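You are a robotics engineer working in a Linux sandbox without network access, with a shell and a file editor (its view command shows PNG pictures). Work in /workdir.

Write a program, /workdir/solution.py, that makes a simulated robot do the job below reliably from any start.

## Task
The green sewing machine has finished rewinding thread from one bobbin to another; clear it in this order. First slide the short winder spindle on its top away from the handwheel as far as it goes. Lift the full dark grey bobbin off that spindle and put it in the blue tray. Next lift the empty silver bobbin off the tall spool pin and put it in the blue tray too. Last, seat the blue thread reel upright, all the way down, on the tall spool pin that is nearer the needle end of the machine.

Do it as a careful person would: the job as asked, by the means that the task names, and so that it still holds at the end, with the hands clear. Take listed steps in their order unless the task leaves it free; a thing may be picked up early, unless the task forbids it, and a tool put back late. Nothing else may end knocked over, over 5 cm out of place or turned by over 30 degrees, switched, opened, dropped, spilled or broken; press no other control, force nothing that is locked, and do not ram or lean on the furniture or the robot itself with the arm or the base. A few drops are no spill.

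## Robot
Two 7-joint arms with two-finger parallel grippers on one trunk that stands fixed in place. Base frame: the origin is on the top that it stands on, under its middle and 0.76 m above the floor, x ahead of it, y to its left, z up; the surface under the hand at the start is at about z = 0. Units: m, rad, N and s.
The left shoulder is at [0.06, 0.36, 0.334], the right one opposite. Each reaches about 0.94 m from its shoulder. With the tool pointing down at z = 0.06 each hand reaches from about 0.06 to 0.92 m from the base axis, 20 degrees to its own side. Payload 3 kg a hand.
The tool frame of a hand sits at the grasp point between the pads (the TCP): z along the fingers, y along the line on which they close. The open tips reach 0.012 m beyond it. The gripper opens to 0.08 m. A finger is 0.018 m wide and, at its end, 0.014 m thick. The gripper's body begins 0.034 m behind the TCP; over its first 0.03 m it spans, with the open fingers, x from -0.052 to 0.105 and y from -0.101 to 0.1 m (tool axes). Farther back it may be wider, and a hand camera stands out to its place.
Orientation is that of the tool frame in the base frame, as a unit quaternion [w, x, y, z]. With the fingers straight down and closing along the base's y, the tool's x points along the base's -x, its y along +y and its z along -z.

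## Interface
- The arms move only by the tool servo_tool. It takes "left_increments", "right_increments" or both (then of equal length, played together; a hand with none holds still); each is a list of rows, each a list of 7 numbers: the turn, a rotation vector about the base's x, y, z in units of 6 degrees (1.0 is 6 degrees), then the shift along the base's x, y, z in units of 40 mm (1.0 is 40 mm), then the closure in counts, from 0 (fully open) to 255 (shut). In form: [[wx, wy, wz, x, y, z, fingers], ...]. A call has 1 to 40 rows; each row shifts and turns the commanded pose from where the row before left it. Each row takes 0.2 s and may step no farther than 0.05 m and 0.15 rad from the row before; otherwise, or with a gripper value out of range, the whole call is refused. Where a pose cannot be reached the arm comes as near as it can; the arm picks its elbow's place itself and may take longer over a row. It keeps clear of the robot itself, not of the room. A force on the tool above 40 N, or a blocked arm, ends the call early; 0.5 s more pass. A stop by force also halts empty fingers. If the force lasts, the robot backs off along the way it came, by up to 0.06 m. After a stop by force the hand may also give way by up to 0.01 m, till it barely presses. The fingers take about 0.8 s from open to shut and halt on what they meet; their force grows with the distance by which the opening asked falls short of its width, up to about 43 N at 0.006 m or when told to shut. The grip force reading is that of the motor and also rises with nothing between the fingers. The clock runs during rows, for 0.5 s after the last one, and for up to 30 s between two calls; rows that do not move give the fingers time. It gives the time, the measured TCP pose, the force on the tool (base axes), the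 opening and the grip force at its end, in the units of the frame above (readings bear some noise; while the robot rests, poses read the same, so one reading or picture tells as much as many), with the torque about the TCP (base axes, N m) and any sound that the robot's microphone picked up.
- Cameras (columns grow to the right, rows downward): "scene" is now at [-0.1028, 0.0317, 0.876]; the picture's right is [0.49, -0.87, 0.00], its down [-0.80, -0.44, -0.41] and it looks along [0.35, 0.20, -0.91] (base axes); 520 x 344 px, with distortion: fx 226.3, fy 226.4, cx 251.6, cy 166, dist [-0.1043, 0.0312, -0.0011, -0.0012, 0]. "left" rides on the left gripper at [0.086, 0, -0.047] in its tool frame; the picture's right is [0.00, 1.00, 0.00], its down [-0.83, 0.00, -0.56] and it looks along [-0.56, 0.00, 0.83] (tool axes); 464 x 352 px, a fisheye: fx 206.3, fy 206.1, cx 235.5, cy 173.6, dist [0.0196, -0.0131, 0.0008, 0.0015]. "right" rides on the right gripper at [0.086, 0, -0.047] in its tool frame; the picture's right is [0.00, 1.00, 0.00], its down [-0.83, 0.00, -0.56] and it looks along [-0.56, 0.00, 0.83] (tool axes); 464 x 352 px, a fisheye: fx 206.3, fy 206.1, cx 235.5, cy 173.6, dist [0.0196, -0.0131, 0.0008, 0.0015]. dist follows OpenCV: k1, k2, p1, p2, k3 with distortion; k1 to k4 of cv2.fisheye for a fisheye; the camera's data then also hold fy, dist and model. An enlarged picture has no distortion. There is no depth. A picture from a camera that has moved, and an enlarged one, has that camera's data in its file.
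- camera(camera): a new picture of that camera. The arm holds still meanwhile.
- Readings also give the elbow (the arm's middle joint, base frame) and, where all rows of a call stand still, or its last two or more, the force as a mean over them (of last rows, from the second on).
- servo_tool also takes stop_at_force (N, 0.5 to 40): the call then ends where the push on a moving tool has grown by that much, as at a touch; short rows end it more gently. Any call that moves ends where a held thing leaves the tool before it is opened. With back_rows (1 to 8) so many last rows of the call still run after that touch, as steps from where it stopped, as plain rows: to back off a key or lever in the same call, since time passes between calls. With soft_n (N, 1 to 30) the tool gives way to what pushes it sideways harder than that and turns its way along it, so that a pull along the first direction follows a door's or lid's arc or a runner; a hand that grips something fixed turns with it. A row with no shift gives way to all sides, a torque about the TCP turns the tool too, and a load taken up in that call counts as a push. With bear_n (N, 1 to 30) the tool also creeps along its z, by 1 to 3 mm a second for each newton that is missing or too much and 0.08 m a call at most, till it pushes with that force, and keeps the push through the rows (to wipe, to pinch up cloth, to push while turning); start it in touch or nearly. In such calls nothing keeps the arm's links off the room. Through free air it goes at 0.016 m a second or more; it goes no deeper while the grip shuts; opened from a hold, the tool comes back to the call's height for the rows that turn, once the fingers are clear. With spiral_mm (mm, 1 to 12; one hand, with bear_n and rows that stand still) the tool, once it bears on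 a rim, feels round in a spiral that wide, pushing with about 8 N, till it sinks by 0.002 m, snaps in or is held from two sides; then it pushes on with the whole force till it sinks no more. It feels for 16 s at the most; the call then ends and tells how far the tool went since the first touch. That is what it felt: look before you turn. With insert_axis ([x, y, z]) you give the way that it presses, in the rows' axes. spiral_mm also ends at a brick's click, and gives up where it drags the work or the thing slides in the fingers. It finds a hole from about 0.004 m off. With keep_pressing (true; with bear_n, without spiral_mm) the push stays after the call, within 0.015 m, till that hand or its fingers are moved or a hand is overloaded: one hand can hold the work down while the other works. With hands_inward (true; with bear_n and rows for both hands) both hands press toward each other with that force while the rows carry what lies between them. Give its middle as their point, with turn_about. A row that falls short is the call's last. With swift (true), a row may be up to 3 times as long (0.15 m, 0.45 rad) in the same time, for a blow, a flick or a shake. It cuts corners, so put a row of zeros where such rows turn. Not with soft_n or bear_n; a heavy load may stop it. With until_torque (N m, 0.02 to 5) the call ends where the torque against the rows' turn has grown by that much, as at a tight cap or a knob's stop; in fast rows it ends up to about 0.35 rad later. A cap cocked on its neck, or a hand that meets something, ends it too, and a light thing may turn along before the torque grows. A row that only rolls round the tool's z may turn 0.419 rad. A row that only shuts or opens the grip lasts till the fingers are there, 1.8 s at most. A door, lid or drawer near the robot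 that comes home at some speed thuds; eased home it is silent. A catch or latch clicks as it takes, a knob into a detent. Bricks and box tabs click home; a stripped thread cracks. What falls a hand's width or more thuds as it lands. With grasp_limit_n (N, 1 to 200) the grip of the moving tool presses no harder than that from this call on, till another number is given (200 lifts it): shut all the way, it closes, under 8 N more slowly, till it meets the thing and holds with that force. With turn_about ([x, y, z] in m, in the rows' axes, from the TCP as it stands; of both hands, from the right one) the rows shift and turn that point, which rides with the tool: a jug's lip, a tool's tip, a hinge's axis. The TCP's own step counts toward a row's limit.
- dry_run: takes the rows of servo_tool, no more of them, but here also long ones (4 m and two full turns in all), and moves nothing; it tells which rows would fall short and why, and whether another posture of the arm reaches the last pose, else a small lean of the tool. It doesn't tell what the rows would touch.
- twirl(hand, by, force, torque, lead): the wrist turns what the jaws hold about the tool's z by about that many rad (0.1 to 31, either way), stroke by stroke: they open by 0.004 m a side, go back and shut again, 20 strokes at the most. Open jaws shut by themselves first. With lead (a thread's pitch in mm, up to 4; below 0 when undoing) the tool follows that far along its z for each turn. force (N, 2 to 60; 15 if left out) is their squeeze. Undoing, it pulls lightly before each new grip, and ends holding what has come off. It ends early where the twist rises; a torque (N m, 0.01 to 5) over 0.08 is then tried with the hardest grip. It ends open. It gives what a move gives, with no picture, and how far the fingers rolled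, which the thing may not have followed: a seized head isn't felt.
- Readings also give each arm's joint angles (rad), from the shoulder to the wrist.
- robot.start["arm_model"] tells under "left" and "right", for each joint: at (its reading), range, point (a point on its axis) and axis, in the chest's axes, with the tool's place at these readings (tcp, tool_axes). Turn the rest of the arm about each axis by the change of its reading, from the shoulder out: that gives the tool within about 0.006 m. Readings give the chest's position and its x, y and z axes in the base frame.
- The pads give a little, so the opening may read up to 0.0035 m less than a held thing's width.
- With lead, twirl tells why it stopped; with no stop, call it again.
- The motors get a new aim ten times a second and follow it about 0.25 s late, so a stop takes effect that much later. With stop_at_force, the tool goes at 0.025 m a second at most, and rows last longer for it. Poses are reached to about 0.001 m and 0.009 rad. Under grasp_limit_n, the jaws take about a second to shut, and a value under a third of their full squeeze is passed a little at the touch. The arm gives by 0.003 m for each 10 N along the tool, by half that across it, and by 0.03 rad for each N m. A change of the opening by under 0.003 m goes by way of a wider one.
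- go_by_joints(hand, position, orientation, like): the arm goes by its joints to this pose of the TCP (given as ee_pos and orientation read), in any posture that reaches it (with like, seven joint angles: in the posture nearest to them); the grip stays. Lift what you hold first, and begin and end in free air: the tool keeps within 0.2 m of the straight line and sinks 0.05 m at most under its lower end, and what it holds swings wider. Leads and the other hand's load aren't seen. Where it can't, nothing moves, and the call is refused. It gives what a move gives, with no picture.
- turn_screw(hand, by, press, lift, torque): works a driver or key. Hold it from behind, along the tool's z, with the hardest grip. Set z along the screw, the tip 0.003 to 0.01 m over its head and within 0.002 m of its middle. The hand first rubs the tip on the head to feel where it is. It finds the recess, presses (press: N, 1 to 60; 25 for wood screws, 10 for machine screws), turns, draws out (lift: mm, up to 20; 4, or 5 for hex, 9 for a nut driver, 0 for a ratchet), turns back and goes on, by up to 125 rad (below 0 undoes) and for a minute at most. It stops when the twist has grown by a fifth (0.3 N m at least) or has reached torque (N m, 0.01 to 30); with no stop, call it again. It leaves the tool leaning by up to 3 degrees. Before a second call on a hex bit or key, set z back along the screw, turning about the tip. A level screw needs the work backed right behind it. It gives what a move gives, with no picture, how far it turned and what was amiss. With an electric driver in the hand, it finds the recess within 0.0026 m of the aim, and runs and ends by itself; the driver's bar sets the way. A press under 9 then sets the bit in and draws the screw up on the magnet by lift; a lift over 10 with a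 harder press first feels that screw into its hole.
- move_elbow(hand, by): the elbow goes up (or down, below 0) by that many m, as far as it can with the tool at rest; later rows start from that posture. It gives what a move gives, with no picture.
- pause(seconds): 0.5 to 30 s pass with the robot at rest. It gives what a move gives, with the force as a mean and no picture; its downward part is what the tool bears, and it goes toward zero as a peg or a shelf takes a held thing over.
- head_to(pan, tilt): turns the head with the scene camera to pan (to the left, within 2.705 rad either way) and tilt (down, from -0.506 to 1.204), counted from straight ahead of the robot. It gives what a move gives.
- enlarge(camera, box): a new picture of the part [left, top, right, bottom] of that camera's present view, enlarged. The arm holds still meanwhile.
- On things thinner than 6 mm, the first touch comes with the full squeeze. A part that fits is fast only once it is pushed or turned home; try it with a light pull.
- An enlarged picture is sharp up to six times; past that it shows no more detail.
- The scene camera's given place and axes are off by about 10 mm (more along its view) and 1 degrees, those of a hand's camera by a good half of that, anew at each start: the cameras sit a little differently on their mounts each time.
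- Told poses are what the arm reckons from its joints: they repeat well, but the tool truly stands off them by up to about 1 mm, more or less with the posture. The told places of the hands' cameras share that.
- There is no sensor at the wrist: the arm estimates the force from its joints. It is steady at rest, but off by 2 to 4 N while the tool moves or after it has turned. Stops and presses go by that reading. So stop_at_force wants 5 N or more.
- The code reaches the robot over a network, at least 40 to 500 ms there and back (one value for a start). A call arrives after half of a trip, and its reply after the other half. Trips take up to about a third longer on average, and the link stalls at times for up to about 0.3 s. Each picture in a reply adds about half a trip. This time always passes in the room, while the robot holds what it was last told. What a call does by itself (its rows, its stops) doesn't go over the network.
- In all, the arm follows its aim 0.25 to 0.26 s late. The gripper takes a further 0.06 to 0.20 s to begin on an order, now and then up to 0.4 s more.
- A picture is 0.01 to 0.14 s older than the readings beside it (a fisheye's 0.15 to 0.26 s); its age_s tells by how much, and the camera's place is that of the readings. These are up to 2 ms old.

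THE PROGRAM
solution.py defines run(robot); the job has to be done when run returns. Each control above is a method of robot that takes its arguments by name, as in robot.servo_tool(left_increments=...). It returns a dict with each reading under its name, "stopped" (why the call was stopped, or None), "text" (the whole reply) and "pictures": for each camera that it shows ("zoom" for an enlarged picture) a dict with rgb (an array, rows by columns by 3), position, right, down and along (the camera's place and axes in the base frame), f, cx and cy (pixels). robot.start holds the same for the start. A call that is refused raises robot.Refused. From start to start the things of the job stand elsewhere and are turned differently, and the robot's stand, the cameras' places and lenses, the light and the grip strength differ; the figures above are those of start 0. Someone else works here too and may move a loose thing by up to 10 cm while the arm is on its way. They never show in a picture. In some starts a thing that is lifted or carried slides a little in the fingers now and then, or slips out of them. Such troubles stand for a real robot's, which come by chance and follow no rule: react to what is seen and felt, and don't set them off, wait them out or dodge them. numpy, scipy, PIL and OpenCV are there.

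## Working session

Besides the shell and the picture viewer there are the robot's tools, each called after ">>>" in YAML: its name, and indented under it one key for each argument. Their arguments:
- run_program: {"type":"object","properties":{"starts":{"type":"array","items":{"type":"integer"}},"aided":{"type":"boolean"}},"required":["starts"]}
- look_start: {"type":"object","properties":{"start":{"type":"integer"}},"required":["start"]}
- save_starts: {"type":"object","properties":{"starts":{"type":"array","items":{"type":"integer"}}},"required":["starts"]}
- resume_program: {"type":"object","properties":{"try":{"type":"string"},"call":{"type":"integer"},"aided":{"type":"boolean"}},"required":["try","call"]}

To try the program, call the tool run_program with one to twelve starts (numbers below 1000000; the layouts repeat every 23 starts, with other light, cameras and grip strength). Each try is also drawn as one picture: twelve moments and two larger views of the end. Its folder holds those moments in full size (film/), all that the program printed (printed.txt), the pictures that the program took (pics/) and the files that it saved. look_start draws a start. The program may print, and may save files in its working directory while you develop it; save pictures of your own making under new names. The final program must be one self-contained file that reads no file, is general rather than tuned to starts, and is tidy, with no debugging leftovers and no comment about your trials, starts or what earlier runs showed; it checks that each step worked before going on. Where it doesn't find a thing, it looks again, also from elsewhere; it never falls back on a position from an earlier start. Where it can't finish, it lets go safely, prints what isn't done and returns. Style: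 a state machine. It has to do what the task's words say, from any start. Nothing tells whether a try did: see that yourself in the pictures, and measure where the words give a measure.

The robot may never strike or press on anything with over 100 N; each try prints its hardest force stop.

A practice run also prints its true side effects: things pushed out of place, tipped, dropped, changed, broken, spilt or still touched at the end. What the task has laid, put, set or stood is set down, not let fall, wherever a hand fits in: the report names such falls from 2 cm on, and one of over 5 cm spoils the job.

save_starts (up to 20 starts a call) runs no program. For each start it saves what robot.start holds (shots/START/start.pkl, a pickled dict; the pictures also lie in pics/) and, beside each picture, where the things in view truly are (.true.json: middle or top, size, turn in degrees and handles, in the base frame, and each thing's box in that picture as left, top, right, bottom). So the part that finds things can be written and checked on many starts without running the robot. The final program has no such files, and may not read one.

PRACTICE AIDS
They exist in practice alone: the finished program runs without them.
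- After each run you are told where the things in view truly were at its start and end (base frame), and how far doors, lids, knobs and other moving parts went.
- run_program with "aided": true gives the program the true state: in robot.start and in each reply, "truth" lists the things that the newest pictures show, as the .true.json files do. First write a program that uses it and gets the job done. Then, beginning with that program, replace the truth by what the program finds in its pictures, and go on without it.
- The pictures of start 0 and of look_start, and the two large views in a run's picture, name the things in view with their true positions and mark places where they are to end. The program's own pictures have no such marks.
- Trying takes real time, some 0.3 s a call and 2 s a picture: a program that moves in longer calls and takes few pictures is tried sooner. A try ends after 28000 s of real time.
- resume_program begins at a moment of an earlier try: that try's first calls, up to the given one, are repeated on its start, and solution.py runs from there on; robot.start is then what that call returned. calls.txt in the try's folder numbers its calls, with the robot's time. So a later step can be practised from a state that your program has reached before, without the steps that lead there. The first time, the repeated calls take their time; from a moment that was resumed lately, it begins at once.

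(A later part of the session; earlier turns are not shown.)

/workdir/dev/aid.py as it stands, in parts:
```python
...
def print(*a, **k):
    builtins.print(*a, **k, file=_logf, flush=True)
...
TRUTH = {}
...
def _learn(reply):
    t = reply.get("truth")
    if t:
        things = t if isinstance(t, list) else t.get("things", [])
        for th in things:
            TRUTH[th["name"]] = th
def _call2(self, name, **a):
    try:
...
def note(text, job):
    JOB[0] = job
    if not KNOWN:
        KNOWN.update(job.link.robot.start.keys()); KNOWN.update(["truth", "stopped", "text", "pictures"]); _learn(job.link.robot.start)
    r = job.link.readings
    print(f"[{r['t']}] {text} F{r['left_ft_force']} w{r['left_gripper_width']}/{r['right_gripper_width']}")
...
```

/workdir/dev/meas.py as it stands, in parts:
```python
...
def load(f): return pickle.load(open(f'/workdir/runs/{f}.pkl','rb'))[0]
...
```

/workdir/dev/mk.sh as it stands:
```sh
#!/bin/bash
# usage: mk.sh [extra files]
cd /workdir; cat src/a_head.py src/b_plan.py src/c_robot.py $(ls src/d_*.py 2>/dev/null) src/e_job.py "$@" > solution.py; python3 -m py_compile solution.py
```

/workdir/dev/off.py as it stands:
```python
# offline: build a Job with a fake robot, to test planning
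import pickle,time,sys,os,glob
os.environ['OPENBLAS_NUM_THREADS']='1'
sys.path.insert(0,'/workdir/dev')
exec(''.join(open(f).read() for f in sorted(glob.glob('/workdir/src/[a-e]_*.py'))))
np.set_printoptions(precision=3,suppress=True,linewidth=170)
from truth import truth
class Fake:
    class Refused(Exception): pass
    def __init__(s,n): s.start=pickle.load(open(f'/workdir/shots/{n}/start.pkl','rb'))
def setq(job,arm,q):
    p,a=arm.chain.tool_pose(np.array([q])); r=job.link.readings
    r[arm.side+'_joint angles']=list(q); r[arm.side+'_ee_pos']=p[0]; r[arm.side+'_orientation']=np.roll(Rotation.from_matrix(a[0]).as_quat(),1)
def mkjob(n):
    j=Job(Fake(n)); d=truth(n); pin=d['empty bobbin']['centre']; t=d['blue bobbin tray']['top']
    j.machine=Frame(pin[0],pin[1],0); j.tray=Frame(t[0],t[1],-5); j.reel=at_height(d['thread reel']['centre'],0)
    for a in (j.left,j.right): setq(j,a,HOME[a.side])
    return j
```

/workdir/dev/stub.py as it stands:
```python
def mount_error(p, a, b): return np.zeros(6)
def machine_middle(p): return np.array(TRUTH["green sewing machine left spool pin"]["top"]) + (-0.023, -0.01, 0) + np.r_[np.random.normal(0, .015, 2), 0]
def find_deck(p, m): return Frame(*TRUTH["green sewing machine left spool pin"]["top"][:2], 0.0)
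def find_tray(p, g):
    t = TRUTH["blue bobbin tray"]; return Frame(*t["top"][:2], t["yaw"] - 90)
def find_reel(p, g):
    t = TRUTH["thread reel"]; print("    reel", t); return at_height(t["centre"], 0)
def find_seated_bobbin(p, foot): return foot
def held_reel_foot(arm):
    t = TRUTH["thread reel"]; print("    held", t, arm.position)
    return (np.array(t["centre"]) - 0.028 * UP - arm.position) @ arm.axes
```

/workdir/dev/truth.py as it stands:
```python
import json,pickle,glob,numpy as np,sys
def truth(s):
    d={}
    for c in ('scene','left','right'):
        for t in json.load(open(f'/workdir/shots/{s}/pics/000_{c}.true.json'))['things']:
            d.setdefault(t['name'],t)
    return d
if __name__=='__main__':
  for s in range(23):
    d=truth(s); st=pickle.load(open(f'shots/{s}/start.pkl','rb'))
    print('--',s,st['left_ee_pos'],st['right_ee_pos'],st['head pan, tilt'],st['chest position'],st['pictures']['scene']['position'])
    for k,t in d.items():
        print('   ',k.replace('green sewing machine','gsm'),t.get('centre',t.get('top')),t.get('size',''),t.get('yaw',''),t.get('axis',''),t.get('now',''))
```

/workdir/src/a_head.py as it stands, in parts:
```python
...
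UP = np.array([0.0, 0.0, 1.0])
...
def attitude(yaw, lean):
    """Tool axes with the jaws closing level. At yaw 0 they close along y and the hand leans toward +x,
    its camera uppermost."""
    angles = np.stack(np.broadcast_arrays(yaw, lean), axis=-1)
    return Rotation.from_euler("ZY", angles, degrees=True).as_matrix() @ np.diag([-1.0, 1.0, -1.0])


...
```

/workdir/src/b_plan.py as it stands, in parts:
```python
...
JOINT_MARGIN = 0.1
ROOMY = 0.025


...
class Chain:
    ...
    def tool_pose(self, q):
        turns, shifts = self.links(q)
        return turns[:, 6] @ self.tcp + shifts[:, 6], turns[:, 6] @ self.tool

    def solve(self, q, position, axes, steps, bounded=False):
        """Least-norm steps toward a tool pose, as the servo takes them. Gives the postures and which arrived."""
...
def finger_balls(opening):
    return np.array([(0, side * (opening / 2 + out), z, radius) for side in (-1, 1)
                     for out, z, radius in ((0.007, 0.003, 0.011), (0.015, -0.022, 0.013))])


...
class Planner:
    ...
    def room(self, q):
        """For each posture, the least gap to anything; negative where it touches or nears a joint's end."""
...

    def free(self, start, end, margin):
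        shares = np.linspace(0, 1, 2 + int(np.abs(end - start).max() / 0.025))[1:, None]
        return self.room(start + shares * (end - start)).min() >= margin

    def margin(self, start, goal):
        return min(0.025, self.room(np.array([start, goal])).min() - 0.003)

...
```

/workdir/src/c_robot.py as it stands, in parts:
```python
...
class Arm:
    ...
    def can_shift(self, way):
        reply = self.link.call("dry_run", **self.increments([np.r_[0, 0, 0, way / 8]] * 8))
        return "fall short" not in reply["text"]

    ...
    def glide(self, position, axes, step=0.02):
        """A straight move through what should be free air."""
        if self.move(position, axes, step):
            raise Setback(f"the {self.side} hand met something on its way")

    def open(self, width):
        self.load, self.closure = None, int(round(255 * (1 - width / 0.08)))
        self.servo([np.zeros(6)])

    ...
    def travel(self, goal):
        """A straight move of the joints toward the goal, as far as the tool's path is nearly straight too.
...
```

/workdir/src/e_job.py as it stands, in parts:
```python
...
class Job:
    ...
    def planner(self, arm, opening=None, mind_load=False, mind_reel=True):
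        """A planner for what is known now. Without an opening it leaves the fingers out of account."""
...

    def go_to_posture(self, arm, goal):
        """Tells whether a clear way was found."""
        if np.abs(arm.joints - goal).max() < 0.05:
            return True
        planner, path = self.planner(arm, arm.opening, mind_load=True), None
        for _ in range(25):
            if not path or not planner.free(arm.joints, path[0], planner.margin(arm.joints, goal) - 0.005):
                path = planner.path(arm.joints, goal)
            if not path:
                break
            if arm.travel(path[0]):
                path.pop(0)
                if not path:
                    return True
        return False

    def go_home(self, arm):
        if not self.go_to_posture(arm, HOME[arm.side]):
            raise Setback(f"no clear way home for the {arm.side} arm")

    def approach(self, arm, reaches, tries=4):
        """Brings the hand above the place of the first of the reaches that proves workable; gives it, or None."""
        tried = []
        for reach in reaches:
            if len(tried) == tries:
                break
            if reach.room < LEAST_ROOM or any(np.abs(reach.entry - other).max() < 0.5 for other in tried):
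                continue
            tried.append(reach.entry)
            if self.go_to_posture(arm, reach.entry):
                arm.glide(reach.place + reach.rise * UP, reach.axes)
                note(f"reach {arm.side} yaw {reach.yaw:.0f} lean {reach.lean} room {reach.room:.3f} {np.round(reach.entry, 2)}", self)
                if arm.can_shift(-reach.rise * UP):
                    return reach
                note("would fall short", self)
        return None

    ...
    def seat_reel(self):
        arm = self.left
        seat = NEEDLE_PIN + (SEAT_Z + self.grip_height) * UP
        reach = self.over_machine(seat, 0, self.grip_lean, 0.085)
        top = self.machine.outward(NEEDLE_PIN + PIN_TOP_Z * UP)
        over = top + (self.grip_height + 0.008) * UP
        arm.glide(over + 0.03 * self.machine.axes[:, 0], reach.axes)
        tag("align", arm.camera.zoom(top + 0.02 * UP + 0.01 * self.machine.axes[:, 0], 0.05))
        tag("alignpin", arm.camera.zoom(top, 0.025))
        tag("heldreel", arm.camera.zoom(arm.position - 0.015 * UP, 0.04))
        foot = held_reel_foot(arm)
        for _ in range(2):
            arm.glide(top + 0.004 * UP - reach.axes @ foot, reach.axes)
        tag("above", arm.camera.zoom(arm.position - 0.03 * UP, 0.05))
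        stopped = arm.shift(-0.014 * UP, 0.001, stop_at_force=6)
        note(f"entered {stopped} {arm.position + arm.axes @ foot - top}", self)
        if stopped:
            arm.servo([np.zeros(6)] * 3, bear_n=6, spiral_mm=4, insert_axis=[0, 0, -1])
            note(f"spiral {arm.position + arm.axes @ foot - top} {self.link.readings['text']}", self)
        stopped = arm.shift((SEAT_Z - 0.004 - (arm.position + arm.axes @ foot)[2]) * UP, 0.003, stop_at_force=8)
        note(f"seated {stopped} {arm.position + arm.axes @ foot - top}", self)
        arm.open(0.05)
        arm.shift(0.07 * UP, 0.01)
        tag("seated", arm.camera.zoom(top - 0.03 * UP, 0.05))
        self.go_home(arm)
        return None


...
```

```bash
cd /workdir && grep -v "^    reel" runs/016_start0/log.txt | tail -8 | cut -c1-420; tail -6 runs/016_start0/calls.txt; ls runs/016_start0/film; python3 - <<'E'
import pickle,glob
f=sorted(glob.glob('/workdir/runs/016_start0/p*.pkl'))[-2:]
for x in f:
    d=pickle.load(open(x,'rb')); print(x,d['readings']['t'],d['readings']['left_joint angles'])
E
```

```text
[48.9] reach left yaw -95 lean 40.0 room 0.018 [ 0.48  0.53  0.71  2.3  -0.64  1.23  0.06] F[-0.8, 0.4, -0.2] w0.0192/0.08
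[53.1] set True [ 0.0011 -0.0004  0.002 ] F[-1.5, 0.5, 1.8] w0.0192/0.08
[56.1] lift_empty_bobbin F[-0.5, 0.8, -0.1] w0.0282/0.08
[63.4] reach left yaw 0 lean 40.0 room 0.015 [-0.12 -0.23  0.12  2.19  0.03  1.88 -0.01] F[-0.6, 0.7, -1.3] w0.04/0.08
[73.5] stow_bobbin F[0.5, -0.2, -0.1] w0.0192/0.08
    go_by_joints t 76.8 stopped stopped (left hand): the force on the tool passed its limit at 40 N (the readings are from after the stop); the commanded pose is now the measured one {'stops so far': '1, the hardest at 40 N', 'stopped (left hand)': 'the force on the tool passed its limit at 40 N (the readings are from after the stop); the commanded pose is now the measured one'}
    joints off [ 0.47 -0.18  0.26  2.27 -0.21  1.39 -0.07] [-0.28 -0.01 -0.07 -0.05  0.1   0.25  0.03] [0.398 0.115 0.321] [0.4169, 0.2436, 0.344]
stow_bobbin: the left arm was stopped: stopped (left hand): the force on the tool passed its limit at 40 N (the readings are from after the stop); the commanded pose is now the measured one
65 68.1 s servo_tool
66 69.5 s servo_tool
67 73.5 s servo_tool
68 73.6 s enlarge
69 73.8 s enlarge
70 76.8 s go_by_joints
00_0s.png
01_5s.png
02_15s.png
03_20s.png
04_26s.png
05_31s.png
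06_43s.png
07_49s.png
08_54s.png
09_60s.png
10_74s.png
11_77s.png
/workdir/runs/016_start0/p21_lifted.pkl 73.5 [-0.098, -0.229, 0.105, 2.189, 0.024, 1.88, -0.002]
/workdir/runs/016_start0/p22_table.pkl 73.5 [-0.098, -0.229, 0.105, 2.189, 0.024, 1.88, -0.002]
```

```bash
cd /workdir/dev && cat > t8.py <<'E'
from off import *
j=mkjob(0); arm=j.left
q0=np.array([-0.098, -0.229, 0.105, 2.189, 0.024, 1.88, -0.002]); q1=np.array([ 0.47,-0.18,0.26,2.27,-0.21,1.39,-0.07])
arm.load='b'; j.load_balls=np.array([(*(-0.011*UP@attitude(0,40)),.013)])
P=j.planner(arm,.02,True)
for s in np.linspace(0,1,11):
    q=(q0+s*(q1-q0))[None]; print(round(s,1),arm.chain.tool_pose(q)[0][0],P.room(q))
print(P.margin(q0,q1))
E
python3 t8.py
```

```text
0.0 [0.389 0.352 0.376] [0.009]
0.1 [0.397 0.333 0.368] [0.011]
0.2 [0.403 0.313 0.361] [0.02]
0.3 [0.408 0.292 0.355] [0.038]
0.4 [0.412 0.269 0.349] [0.02]
0.5 [0.414 0.245 0.343] [0.006]
0.6 [0.415 0.221 0.337] [0.014]
0.7 [0.414 0.195 0.332] [0.026]
0.8 [0.41  0.169 0.328] [0.022]
0.9 [0.405 0.142 0.323] [0.018]
1.0 [0.397 0.114 0.319] [0.03]
0.005552120156704769
```

```bash
cd /workdir && python3 - <<'E'
s=open('src/b_plan.py').read()
s=s.replace('''    def free(self, start, end, margin):
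        shares = np.linspace(0, 1, 2 + int(np.abs(end - start).max() / 0.025))[1:, None]''','''    def way_up(self, q):
        """How far the hand should rise from this posture to have room for a joint move, and the posture there."""
        position, axes = self.chain.tool_pose(q[None])
        best = self.room(q[None])[0], 0.0, q
        least = min(best[0], 0.008) - 0.004
        for height in np.arange(0.02, 0.29, 0.02):
            if best[0] >= JOINT_MOVE_ROOM + 0.003:
                break
            (q,), arrived = self.chain.solve(q[None], position + height * UP, axes, 3)
            room = self.room(q[None])[0]
            if not arrived[0] or room < least:
                break
            if room > best[0] + 0.002:
                best = room, height, q
        return best[1:]

    def free(self, start, end, margin):
        shares = np.linspace(0, 1, 2 + int(np.abs(end - start).max() / 0.02))[1:, None]''')
s=s.replace("        return min(0.025, self.room(np.array([start, goal])).min() - 0.003)","        return min(JOINT_MOVE_ROOM, self.room(np.array([start, goal])).min() - 0.003)")
s=s.replace("ROOMY = 0.025","ROOMY = 0.025\nJOINT_MOVE_ROOM = 0.03")
s=s.replace("for out, z, radius in ((0.007, 0.003, 0.011), (0.015, -0.022, 0.013))])","for out, z, radius in ((0.007, 0.003, 0.012), (0.01, -0.01, 0.012), (0.017, -0.025, 0.014))])")
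open('src/b_plan.py','w').write(s)
s=open('src/e_job.py').read()
a=s.index("    def go_to_posture("); b=s.index("    def go_home(")
s=s[:a]+'''    def go_to_posture(self, arm, goal):
        """Rises into roomy space, and goes by the joints to the goal or above it. Tells whether a way was found."""
        if np.abs(arm.joints - goal).max() < 0.05:
            return True
        planner = self.planner(arm, arm.opening, mind_load=True)
        (rise, start), (_, goal) = planner.way_up(arm.joints), planner.way_up(goal)
        path = planner.path(start, goal)
        note(f"up {rise:.2f} margin {planner.margin(start, goal):.3f} path {path and len(path)}", self)
        if path and rise:
            arm.glide(arm.position + rise * UP, arm.axes)
        for _ in range(25):
            if path and not planner.free(arm.joints, path[0], planner.margin(arm.joints, goal) - 0.005):
                path = planner.path(arm.joints, goal)
            if not path:
                break
            if arm.travel(path[0]):
                path.pop(0)
                if not path:
                    return True
        return False

'''+s[b:]
s=s.replace('''            if self.go_to_posture(arm, reach.entry):
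                arm.glide(reach.place + reach.rise * UP, reach.axes)
                note(f"reach {arm.side} yaw {reach.yaw:.0f} lean {reach.lean} room {reach.room:.3f} {np.round(reach.entry, 2)}", self)
                if arm.can_shift(-reach.rise * UP):
                    return reach
                note("would fall short", self)
''','''            if self.go_to_posture(arm, reach.entry) and arm.can_shift(reach.place - arm.position):
                arm.glide(reach.place + reach.rise * UP, reach.axes)
                note(f"reach {arm.side} yaw {reach.yaw:.0f} lean {reach.lean} room {reach.room:.3f} {np.round(reach.entry, 2)}", self)
                return reach
            note(f"no good: {arm.side} yaw {reach.yaw:.0f} lean {reach.lean} room {reach.room:.3f} {np.round(reach.entry, 2)}", self)
''')
s=s.replace(''' {self.link.readings['text']}"''','"')
open('src/e_job.py','w').write(s)
s=open('src/c_robot.py').read()
s=s.replace("[np.r_[0, 0, 0, way / 8]] * 8","[np.r_[0, 0, 0, way / 16]] * 16")
open('src/c_robot.py','w').write(s)
s=open('dev/aid.py').read()
s=s.replace('''            TRUTH[th["name"]] = th
''','''            if th["name"] == "thread reel" and th["centre"][0] > .45 and th["centre"][1] > .5: continue
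            if th["name"] == "bobbin" and not TRUTH.get("bobbin") is None and th is not [t for t in things if t["name"] == "bobbin"][0]:
                TRUTH["red bobbin"] = th; continue
            TRUTH[th["name"]] = th
''')
open('dev/aid.py','w').write(s)
E
dev/mk.sh dev/aid.py dev/stub.py
```

```text
(no output)
```

>>> run_program:
  starts: [0,2,5,21]
  aided: true

```text
start 0: the program ran to its end; ended at 246 s after 161 calls; force stops 0; side effects: none; picture: runs/017_start0/film.png
truly, at the start (base frame, m): bobbin middle [0.362, 0.179, 0.287], turned 0.0 degrees; blue bobbin tray top [0.23, 0.02, 0.003], turned 85.0 degrees; empty bobbin middle [0.39, 0.352, 0.285], turned 0.0 degrees; thread reel middle [-0.037, 0.205, 0.028], turned 20.0 degrees; green sewing machine left spool pin top [0.39, 0.352, 0.279], turned -90.0 degrees; green sewing machine carry grip middle [0.368, 0.288, 0.28], turned to -0.0 degrees (shut 0.0, open 90.0); green sewing machine handwheel middle [0.37, 0.137, 0.218], turned to -0.0 degrees (shut 0.0, open 360.0); green sewing machine tension dial middle [0.315, 0.383, 0.228], turned to 60.0 degrees (shut 0.0, open 180.0); green sewing machine stitch length slider middle [0.314, 0.229, 0.223], slid to 0.022 (shut 0.0, open 0.033)
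truly, at the end (base frame, m): bobbin middle [0.23, 0.022, 0.01], turned -50.0 degrees; blue bobbin tray top [0.23, 0.02, 0.003], turned 85.0 degrees; empty bobbin middle [0.234, 0.05, 0.01], turned -116.0 degrees; thread reel middle [0.39, 0.352, 0.307], turned 43.0 degrees; green sewing machine left spool pin top [0.39, 0.352, 0.279], turned -90.0 degrees; lid middle [0.565, 0.64, 0.069], turned -90.0 degrees; green sewing machine tension dial middle [0.315, 0.383, 0.228], turned to 60.0 degrees (shut 0.0, open 180.0); green sewing machine carry grip middle [0.368, 0.288, 0.28], turned to -0.0 degrees (shut 0.0, open 90.0); thread cone middle [0.485, 0.67, 0.048], turned 0.0 degrees; button jar middle [0.565, 0.64, 0.037], turned -90.0 degrees
truly, parts that move: green sewing machine carry grip turns from 0 (shut) to 90 (open) degrees: -0 at the start, -0 to -0 on the way, -0 at the end; green sewing machine handwheel turns from 0 (shut) to 360 (open) degrees: -0 at the start, -0 to -0 on the way, 0 at the end; green sewing machine tension dial turns from 0 (shut) to 180 (open) degrees: 60 at the start, 60 to 60 on the way, 60 at the end; green sewing machine stitch length slider slides from 0 (shut) to 33 (open) mm: 22 at the start, 22 to 22 on the way, 22 at the end; green sewing machine presser foot lever turns from 0 (shut) to 70 (open) degrees: 70 at the start, 69.9 to 70 on the way, 69.9 at the end; green sewing machine run button slides from 0 (shut) to 3 (open) mm: -0 at the start, -0 to -0 on the way, -0 at the end; green sewing machine presser foot slides from 0 (shut) to 7 (open) mm: 7 at the start, 7 to 7 on the way, 7 at the end; green sewing machine stitch dial turns from 0 (shut) to 250 (open) degrees: 0 at the start, 0 to 0 on the way, 0 at the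 end

start 2: the program ran to its end; ended at 222 s after 162 calls; force stops 0; side effects: none; picture: runs/017_start2/film.png
truly, at the start (base frame, m): bobbin middle [0.362, 0.129, 0.287], turned 0.0 degrees; blue bobbin tray top [0.23, -0.03, 0.003], turned 85.0 degrees; empty bobbin middle [0.39, 0.302, 0.285], turned 0.0 degrees; thread reel middle [0.243, 0.238, 0.028], turned -73.0 degrees; green sewing machine left spool pin top [0.39, 0.302, 0.279], turned -90.0 degrees; green sewing machine carry grip middle [0.368, 0.238, 0.28], turned to -0.0 degrees (shut 0.0, open 90.0); green sewing machine tension dial middle [0.315, 0.333, 0.228], turned to 60.0 degrees (shut 0.0, open 180.0); green sewing machine handwheel middle [0.37, 0.087, 0.218], turned to -0.0 degrees (shut 0.0, open 360.0); green sewing machine stitch length slider middle [0.314, 0.179, 0.223], slid to 0.022 (shut 0.0, open 0.033); green sewing machine presser foot lever middle [0.433, 0.392, 0.151], turned to 70.0 degrees (shut 0.0, open 70.0); green sewing machine middle [0.367, 0.286, 0.172], turned -90.0 degrees; green sewing machine presser foot middle [0.36, 0.394, 0.111], slid to 0.007 (shut 0.0, open 0.007)
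truly, at the end (base frame, m): green sewing machine bobbin winder middle [0.362, 0.14, 0.278], slid to 0.0 (shut 0.0, open 0.011); bobbin middle [0.232, -0.026, 0.01], turned -5.0 degrees; blue bobbin tray top [0.23, -0.03, 0.003], turned 85.0 degrees; empty bobbin middle [0.233, 0.001, 0.01], turned -95.0 degrees; thread reel middle [0.39, 0.302, 0.307], turned 57.0 degrees; green sewing machine left spool pin top [0.39, 0.302, 0.279], turned -90.0 degrees; lid middle [0.565, 0.59, 0.069], turned -90.0 degrees; green sewing machine presser foot lever middle [0.433, 0.392, 0.151], turned to 69.9 degrees (shut 0.0, open 70.0); thread cone middle [0.485, 0.62, 0.048], turned 0.0 degrees; button jar middle [0.565, 0.59, 0.037], turned -90.0 degrees; green sewing machine tension dial middle [0.315, 0.333, 0.228], turned to 60.0 degrees (shut 0.0, open 180.0); green sewing machine needle bar middle [0.347, 0.39, 0.131], slid to 0.0003 (shut 0.0, open 0.028); green sewing machine carry grip middle [0.368, 0.238, 0.28], turned to -0.0 degrees (shut 0.0, open 90.0); thread reel middle [0.545, 0.71, 0.028], turned 0.0 degrees
truly, parts that move: green sewing machine carry grip turns from 0 (shut) to 90 (open) degrees: -0 at the start, -0 to -0 on the way, -0 at the end; green sewing machine tension dial turns from 0 (shut) to 180 (open) degrees: 60 at the start, 60 to 60 on the way, 60 at the end; green sewing machine handwheel turns from 0 (shut) to 360 (open) degrees: -0 at the start, -0 to -0 on the way, -0 at the end; green sewing machine stitch length slider slides from 0 (shut) to 33 (open) mm: 22 at the start, 22 to 22 on the way, 22 at the end; green sewing machine presser foot lever turns from 0 (shut) to 70 (open) degrees: 70 at the start, 69.9 to 70 on the way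, 69.9 at the end; green sewing machine presser foot slides from 0 (shut) to 7 (open) mm: 7 at the start, 7 to 7 on the way, 7 at the end; green sewing machine run button slides from 0 (shut) to 3 (open) mm: -0 at the start, -0 to -0 on the way, -0 at the end; green sewing machine stitch dial turns from 0 (shut) to 250 (open) degrees: 0 at the start, 0 to 0 on the way, 0 at the end

start 5: the program ran to its end; ended at 211 s after 162 calls; force stops 0; side effects: none; picture: runs/017_start5/film.png
truly, at the start (base frame, m): bobbin middle [0.362, 0.129, 0.287], turned 0.0 degrees; blue bobbin tray top [0.23, -0.03, 0.003], turned 85.0 degrees; empty bobbin middle [0.39, 0.302, 0.285], turned 0.0 degrees; thread reel middle [0.252, 0.097, 0.028], turned -129.0 degrees; green sewing machine left spool pin top [0.39, 0.302, 0.279], turned -90.0 degrees; green sewing machine handwheel middle [0.37, 0.087, 0.218], turned to -0.0 degrees (shut 0.0, open 360.0); green sewing machine carry grip middle [0.368, 0.238, 0.28], turned to -0.0 degrees (shut 0.0, open 90.0); green sewing machine stitch length slider middle [0.314, 0.179, 0.223], slid to 0.022 (shut 0.0, open 0.033); green sewing machine tension dial middle [0.315, 0.333, 0.228], turned to 60.0 degrees (shut 0.0, open 180.0); green sewing machine stitch dial middle [0.31, 0.174, 0.135], turned to 0.0 degrees (shut 0.0, open 250.0); green sewing machine reverse lever middle [0.309, 0.118, 0.102], slid to -0.0 (shut 0.0, open 0.012); green sewing machine middle [0.367, 0.286, 0.172], turned -90.0 degrees
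truly, at the end (base frame, m): green sewing machine bobbin winder middle [0.362, 0.14, 0.278], slid to 0.0 (shut 0.0, open 0.011); bobbin middle [0.23, -0.025, 0.01], turned -4.0 degrees; blue bobbin tray top [0.23, -0.03, 0.003], turned 85.0 degrees; empty bobbin middle [0.233, 0.0, 0.01], turned -131.0 degrees; thread reel middle [0.39, 0.302, 0.307], turned 23.0 degrees; green sewing machine left spool pin top [0.39, 0.302, 0.279], turned -90.0 degrees; lid middle [0.565, 0.59, 0.069], turned -90.0 degrees; green sewing machine presser foot lever middle [0.433, 0.392, 0.151], turned to 69.8 degrees (shut 0.0, open 70.0); thread cone middle [0.485, 0.62, 0.048], turned 0.0 degrees; button jar middle [0.565, 0.59, 0.037], turned -90.0 degrees; green sewing machine tension dial middle [0.315, 0.333, 0.228], turned to 60.0 degrees (shut 0.0, open 180.0); green sewing machine carry grip middle [0.368, 0.237, 0.28], turned to -0.0 degrees (shut 0.0, open 90.0); thread reel middle [0.545, 0.71, 0.028], turned 0.0 degrees
truly, parts that move: green sewing machine handwheel turns from 0 (shut) to 360 (open) degrees: -0 at the start, -0 to -0 on the way, 0 at the end; green sewing machine carry grip turns from 0 (shut) to 90 (open) degrees: -0 at the start, -0 to -0 on the way, -0 at the end; green sewing machine stitch length slider slides from 0 (shut) to 33 (open) mm: 22 at the start, 22 to 22 on the way, 22 at the end; green sewing machine tension dial turns from 0 (shut) to 180 (open) degrees: 60 at the start, 60 to 60 on the way, 60 at the end; green sewing machine stitch dial turns from 0 (shut) to 250 (open) degrees: 0 at the start, 0 to 0 on the way, 0 at the end; green sewing machine reverse lever slides from 0 (shut) to 12 (open) mm: -0 at the start, -0 to -0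 on the way, -0 at the end; green sewing machine run button slides from 0 (shut) to 3 (open) mm: -0 at the start, -0 to -0 on the way, -0 at the end; green sewing machine presser foot slides from 0 (shut) to 7 (open) mm: 7 at the start, 7 to 7 on the way, 7 at the end

start 21: the program ran to its end; ended at 184 s after 136 calls; force stops 0; side effects: none; picture: runs/017_start21/film.png
truly, at the start (base frame, m): bobbin middle [0.312, 0.229, 0.287], turned 0.0 degrees; blue bobbin tray top [0.18, 0.07, 0.003], turned 85.0 degrees; empty bobbin middle [0.34, 0.402, 0.285], turned 0.0 degrees; thread reel middle [0.064, 0.063, 0.028], turned 131.0 degrees; green sewing machine left spool pin top [0.34, 0.402, 0.279], turned -90.0 degrees; green sewing machine carry grip middle [0.318, 0.338, 0.28], turned to -0.0 degrees (shut 0.0, open 90.0); green sewing machine tension dial middle [0.265, 0.433, 0.228], turned to 60.0 degrees (shut 0.0, open 180.0); green sewing machine stitch length slider middle [0.264, 0.279, 0.223], slid to 0.022 (shut 0.0, open 0.033); green sewing machine handwheel middle [0.32, 0.187, 0.218], turned to -0.0 degrees (shut 0.0, open 360.0); green sewing machine presser foot lever middle [0.383, 0.492, 0.151], turned to 70.0 degrees (shut 0.0, open 70.0); green sewing machine middle [0.317, 0.386, 0.172], turned -90.0 degrees
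truly, at the end (base frame, m): bobbin middle [0.181, 0.074, 0.01], turned -28.0 degrees; blue bobbin tray top [0.181, 0.071, 0.003], turned 85.0 degrees; empty bobbin middle [0.184, 0.104, 0.01], turned -75.0 degrees; thread reel middle [0.341, 0.402, 0.307], turned 67.0 degrees; green sewing machine left spool pin top [0.34, 0.402, 0.279], turned -90.0 degrees; green sewing machine carry grip middle [0.318, 0.338, 0.28], turned to -0.0 degrees (shut 0.0, open 90.0); lid middle [0.515, 0.69, 0.069], turned -90.0 degrees; green sewing machine tension dial middle [0.265, 0.433, 0.228], turned to 60.0 degrees (shut 0.0, open 180.0); button jar middle [0.515, 0.69, 0.037], turned -90.0 degrees
truly, parts that move: green sewing machine carry grip turns from 0 (shut) to 90 (open) degrees: -0 at the start, -0 to -0 on the way, -0 at the end; green sewing machine tension dial turns from 0 (shut) to 180 (open) degrees: 60 at the start, 60 to 60 on the way, 60 at the end; green sewing machine stitch length slider slides from 0 (shut) to 33 (open) mm: 22 at the start, 22 to 22 on the way, 22 at the end; green sewing machine handwheel turns from 0 (shut) to 360 (open) degrees: -0 at the start, -0 to -0 on the way, -0 at the end; green sewing machine presser foot lever turns from 0 (shut) to 70 (open) degrees: 70 at the start, 69.8 to 70 on the way, 69.8 at the end; green sewing machine bobbin winder slides from 0 (shut) to 11 (open) mm: 11 at the start, -0 to 11 on the way, 0 at the end; green sewing machine take-up lever slides from 0 (shut) to 40 (open) mm: 0 at the start, 0 to 0.2 on the way, 0.2 at the end; green sewing machine run button slides from 0 (shut) to 3 (open) mm: -0 at the start, -0 to -0 on the way, -0 at the end
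```

```bash
cd /workdir; for r in runs/017*; do echo == $r; grep -v "^    reel" $r/log.txt | sed -n '/take_reel/,$p' | sed 's/ F\[.*//' | cut -c1-170 | head -50; done
```

```text
== runs/017_start0
[95.7] take_reel
[95.7] up 0.00 margin 0.030 path 2
[102.8] up 0.00 margin 0.022 path None
[102.8] no good: left yaw -120 lean 45.0 room 0.025 [ 0.28  0.24  1.75  2.86 -0.24  1.14  0.22]
[102.8] up 0.00 margin 0.025 path None
[102.8] no good: left yaw -135 lean 45.0 room 0.028 [ 0.46  0.85  1.5   2.8  -0.81  1.5   0.59]
[102.8] up 0.00 margin 0.030 path 1
[119.8] up 0.00 margin 0.022 path None
[119.8] no good: left yaw -121 lean 45.0 room 0.025 [ 0.28  0.23  1.76  2.86 -0.24  1.14  0.21]
[119.8] up 0.00 margin 0.027 path None
[119.8] no good: left yaw -136 lean 45.0 room 0.029 [ 0.47  0.83  1.51  2.81 -0.8   1.48  0.57]
[119.8] up 0.00 margin 0.030 path 1
[142.9] up 0.00 margin 0.022 path 3
[159.2] reach right yaw -54 lean 45.0 room 0.025 [1.18 0.48 0.58 2.16 2.23 0.18 0.37]
[170.9] gripped
[173.1] move_reel
[173.1] up 0.00 margin 0.023 path 2
[185.4] reach right yaw -90 lean 45.0 room 0.026 [0.69 0.19 0.18 2.6  2.11 0.52 0.41]
[189.4] set True [-0.0007  0.0005  0.0001]
[192.8] up 0.00 margin 0.030 path 1
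[197.5] take_reel
[197.5] up 0.00 margin 0.030 path 1
[198.3] up 0.00 margin 0.030 path 2
[207.9] reach left yaw -60 lean 25.0 room 0.030 [-0.14  0.66  1.11  2.23 -0.64  1.19  0.39]
[216.9] gripped
[219.1] seat_reel
[219.1] up 0.00 margin 0.030 path 3
[226.8] reach left yaw 0 lean 25.0 room 0.017 [-0.31 -0.44  0.28  2.26  0.08  1.74 -0.09]
    held {'name': 'thread reel', 'centre': [0.422, 0.351, 0.379], 'size': [0.029, 0.029, 0.056], 'yaw': 43.0, 'tilt': 0, 'foot_top_z': [0.35, 0.407]} [0.4208 0.3515 0.394
[234.6] entered False [ 0.0003  0.0002 -0.0102]
[239.3] seated True [-0.0003  0.0001 -0.0635]
[242.8] up 0.00 margin 0.030 path 1
== runs/017_start2
[94.6] take_reel
[94.6] up 0.00 margin 0.030 path 2
[103.0] up 0.00 margin 0.030 path 1
[106.7] up 0.00 margin 0.030 path 1
[111.2] up 0.00 margin 0.011 path 3
    joints off [ 1.45  0.02  0.08  2.05 -0.36  1.37  0.68] [-0.4   0.    0.41  0.   -0.01  0.    0.01] [0.15  0.129 0.324] [0.1493, 0.1284, 0.3235]
[125.8] reach right yaw 19 lean -15.0 room 0.014 [ 1.02  0.53  0.28  2.   -0.68  0.57  1.49]
[136.7] gripped
[139.1] move_reel
[139.1] up 0.00 margin 0.010 path 1
[150.7] reach right yaw 50 lean -15.0 room 0.029 [ 0.99  0.37  0.32  2.37 -0.88  0.28  1.24]
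[154.9] set True [0. 0. 0.]
[158.2] up 0.00 margin 0.030 path 2
[166.7] take_reel
[166.7] up 0.00 margin 0.030 path 1
[167.5] up 0.00 margin 0.030 path 3
[179.3] reach left yaw -98 lean 45.0 room 0.025 [-0.29  0.5   1.49  2.74 -0.73  1.36  0.23]
[188.5] gripped
[190.7] seat_reel
[190.7] up 0.00 margin 0.030 path 4
[201.9] reach left yaw 0 lean 45.0 room 0.022 [-0.65 -0.23  0.71  2.06  0.15  2.05 -0.01]
    held {'name': 'thread reel', 'centre': [0.42, 0.302, 0.379], 'size': [0.029, 0.029, 0.056], 'yaw': 57.0, 'tilt': 0, 'foot_top_z': [0.351, 0.408]} [0.4202 0.3016 0.394
[209.8] entered False [ 0.0004  0.     -0.0098]
[214.6] seated True [ 0.0003  0.0002 -0.0646]
[218.3] up 0.00 margin 0.030 path 1
== runs/017_start21
[99.1] take_reel
[99.1] up 0.00 margin 0.030 path 2
[107.5] up 0.00 margin 0.030 path 1
[111.7] up 0.00 margin 0.030 path 1
[116.2] up 0.00 margin 0.002 path 3
    REFUSED go_by_joints was refused: it found no way there; nothing moved [-0.52  0.49  1.75  2.94  2.39  0.23 -0.23] [-0.613, 0.389, 1.696, 2.92, 2.241, 0.457, -0.188]
[138.6] reach left yaw 58 lean 45.0 room 0.007 [-0.52  0.49  1.75  2.94  2.39  0.23 -0.23]
[148.6] gripped
[150.8] seat_reel
[150.8] up 0.00 margin 0.001 path 3
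[165.1] reach left yaw 0 lean 45.0 room 0.022 [-1.07 -0.53  0.83  2.22  0.07  2.03 -0.45]
    held {'name': 'thread reel', 'centre': [0.368, 0.402, 0.379], 'size': [0.029, 0.029, 0.056], 'yaw': 67.0, 'tilt': 1, 'foot_top_z': [0.351, 0.408]} [0.3696 0.402  0.39
[173.1] entered False [ 0.0001 -0.0005 -0.0097]
[177.9] seated True [ 0.0002  0.0002 -0.064 ]
[181.6] up 0.00 margin 0.030 path 1
== runs/017_start5
[88.3] take_reel
[88.3] up 0.00 margin 0.030 path 2
[96.5] up 0.00 margin 0.030 path 1
[101.4] up 0.00 margin 0.014 path 3
[115.0] reach left yaw -179 lean 60.0 room 0.017 [ 0.73  0.05  0.62  2.9  -1.66  1.04 -0.23]
[122.9] gripped
[125.1] move_reel
[125.1] up 0.00 margin 0.011 path 2
[140.2] reach left yaw -70 lean 60.0 room 0.016 [ 0.59  0.72  0.73  2.05 -0.25  1.62  0.38]
[144.2] set True [-0.0006 -0.0003  0.0001]
[147.5] up 0.04 margin 0.030 path 2
[157.3] take_reel
[157.3] up 0.00 margin 0.030 path 1
[158.8] up 0.00 margin 0.030 path 2
[170.7] reach left yaw -44 lean 45.0 room 0.033 [ 0.09  0.66  1.09  2.33 -0.22  1.24  0.69]
[178.7] gripped
[180.8] seat_reel
[180.8] up 0.00 margin 0.030 path 3
[191.4] reach left yaw 0 lean 45.0 room 0.022 [-0.31 -0.19  0.39  2.06  0.12  2.04  0.06]
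    held {'name': 'thread reel', 'centre': [0.42, 0.302, 0.379], 'size': [0.029, 0.029, 0.056], 'yaw': 23.0, 'tilt': 0, 'foot_top_z': [0.351, 0.407]} [0.42   0.3023 0.395
[198.8] entered False [-0.0001 -0.0003 -0.0099]
[203.6] seated True [-0.0001 -0.0005 -0.0645]
[207.1] up 0.00 margin 0.030 path 1
```

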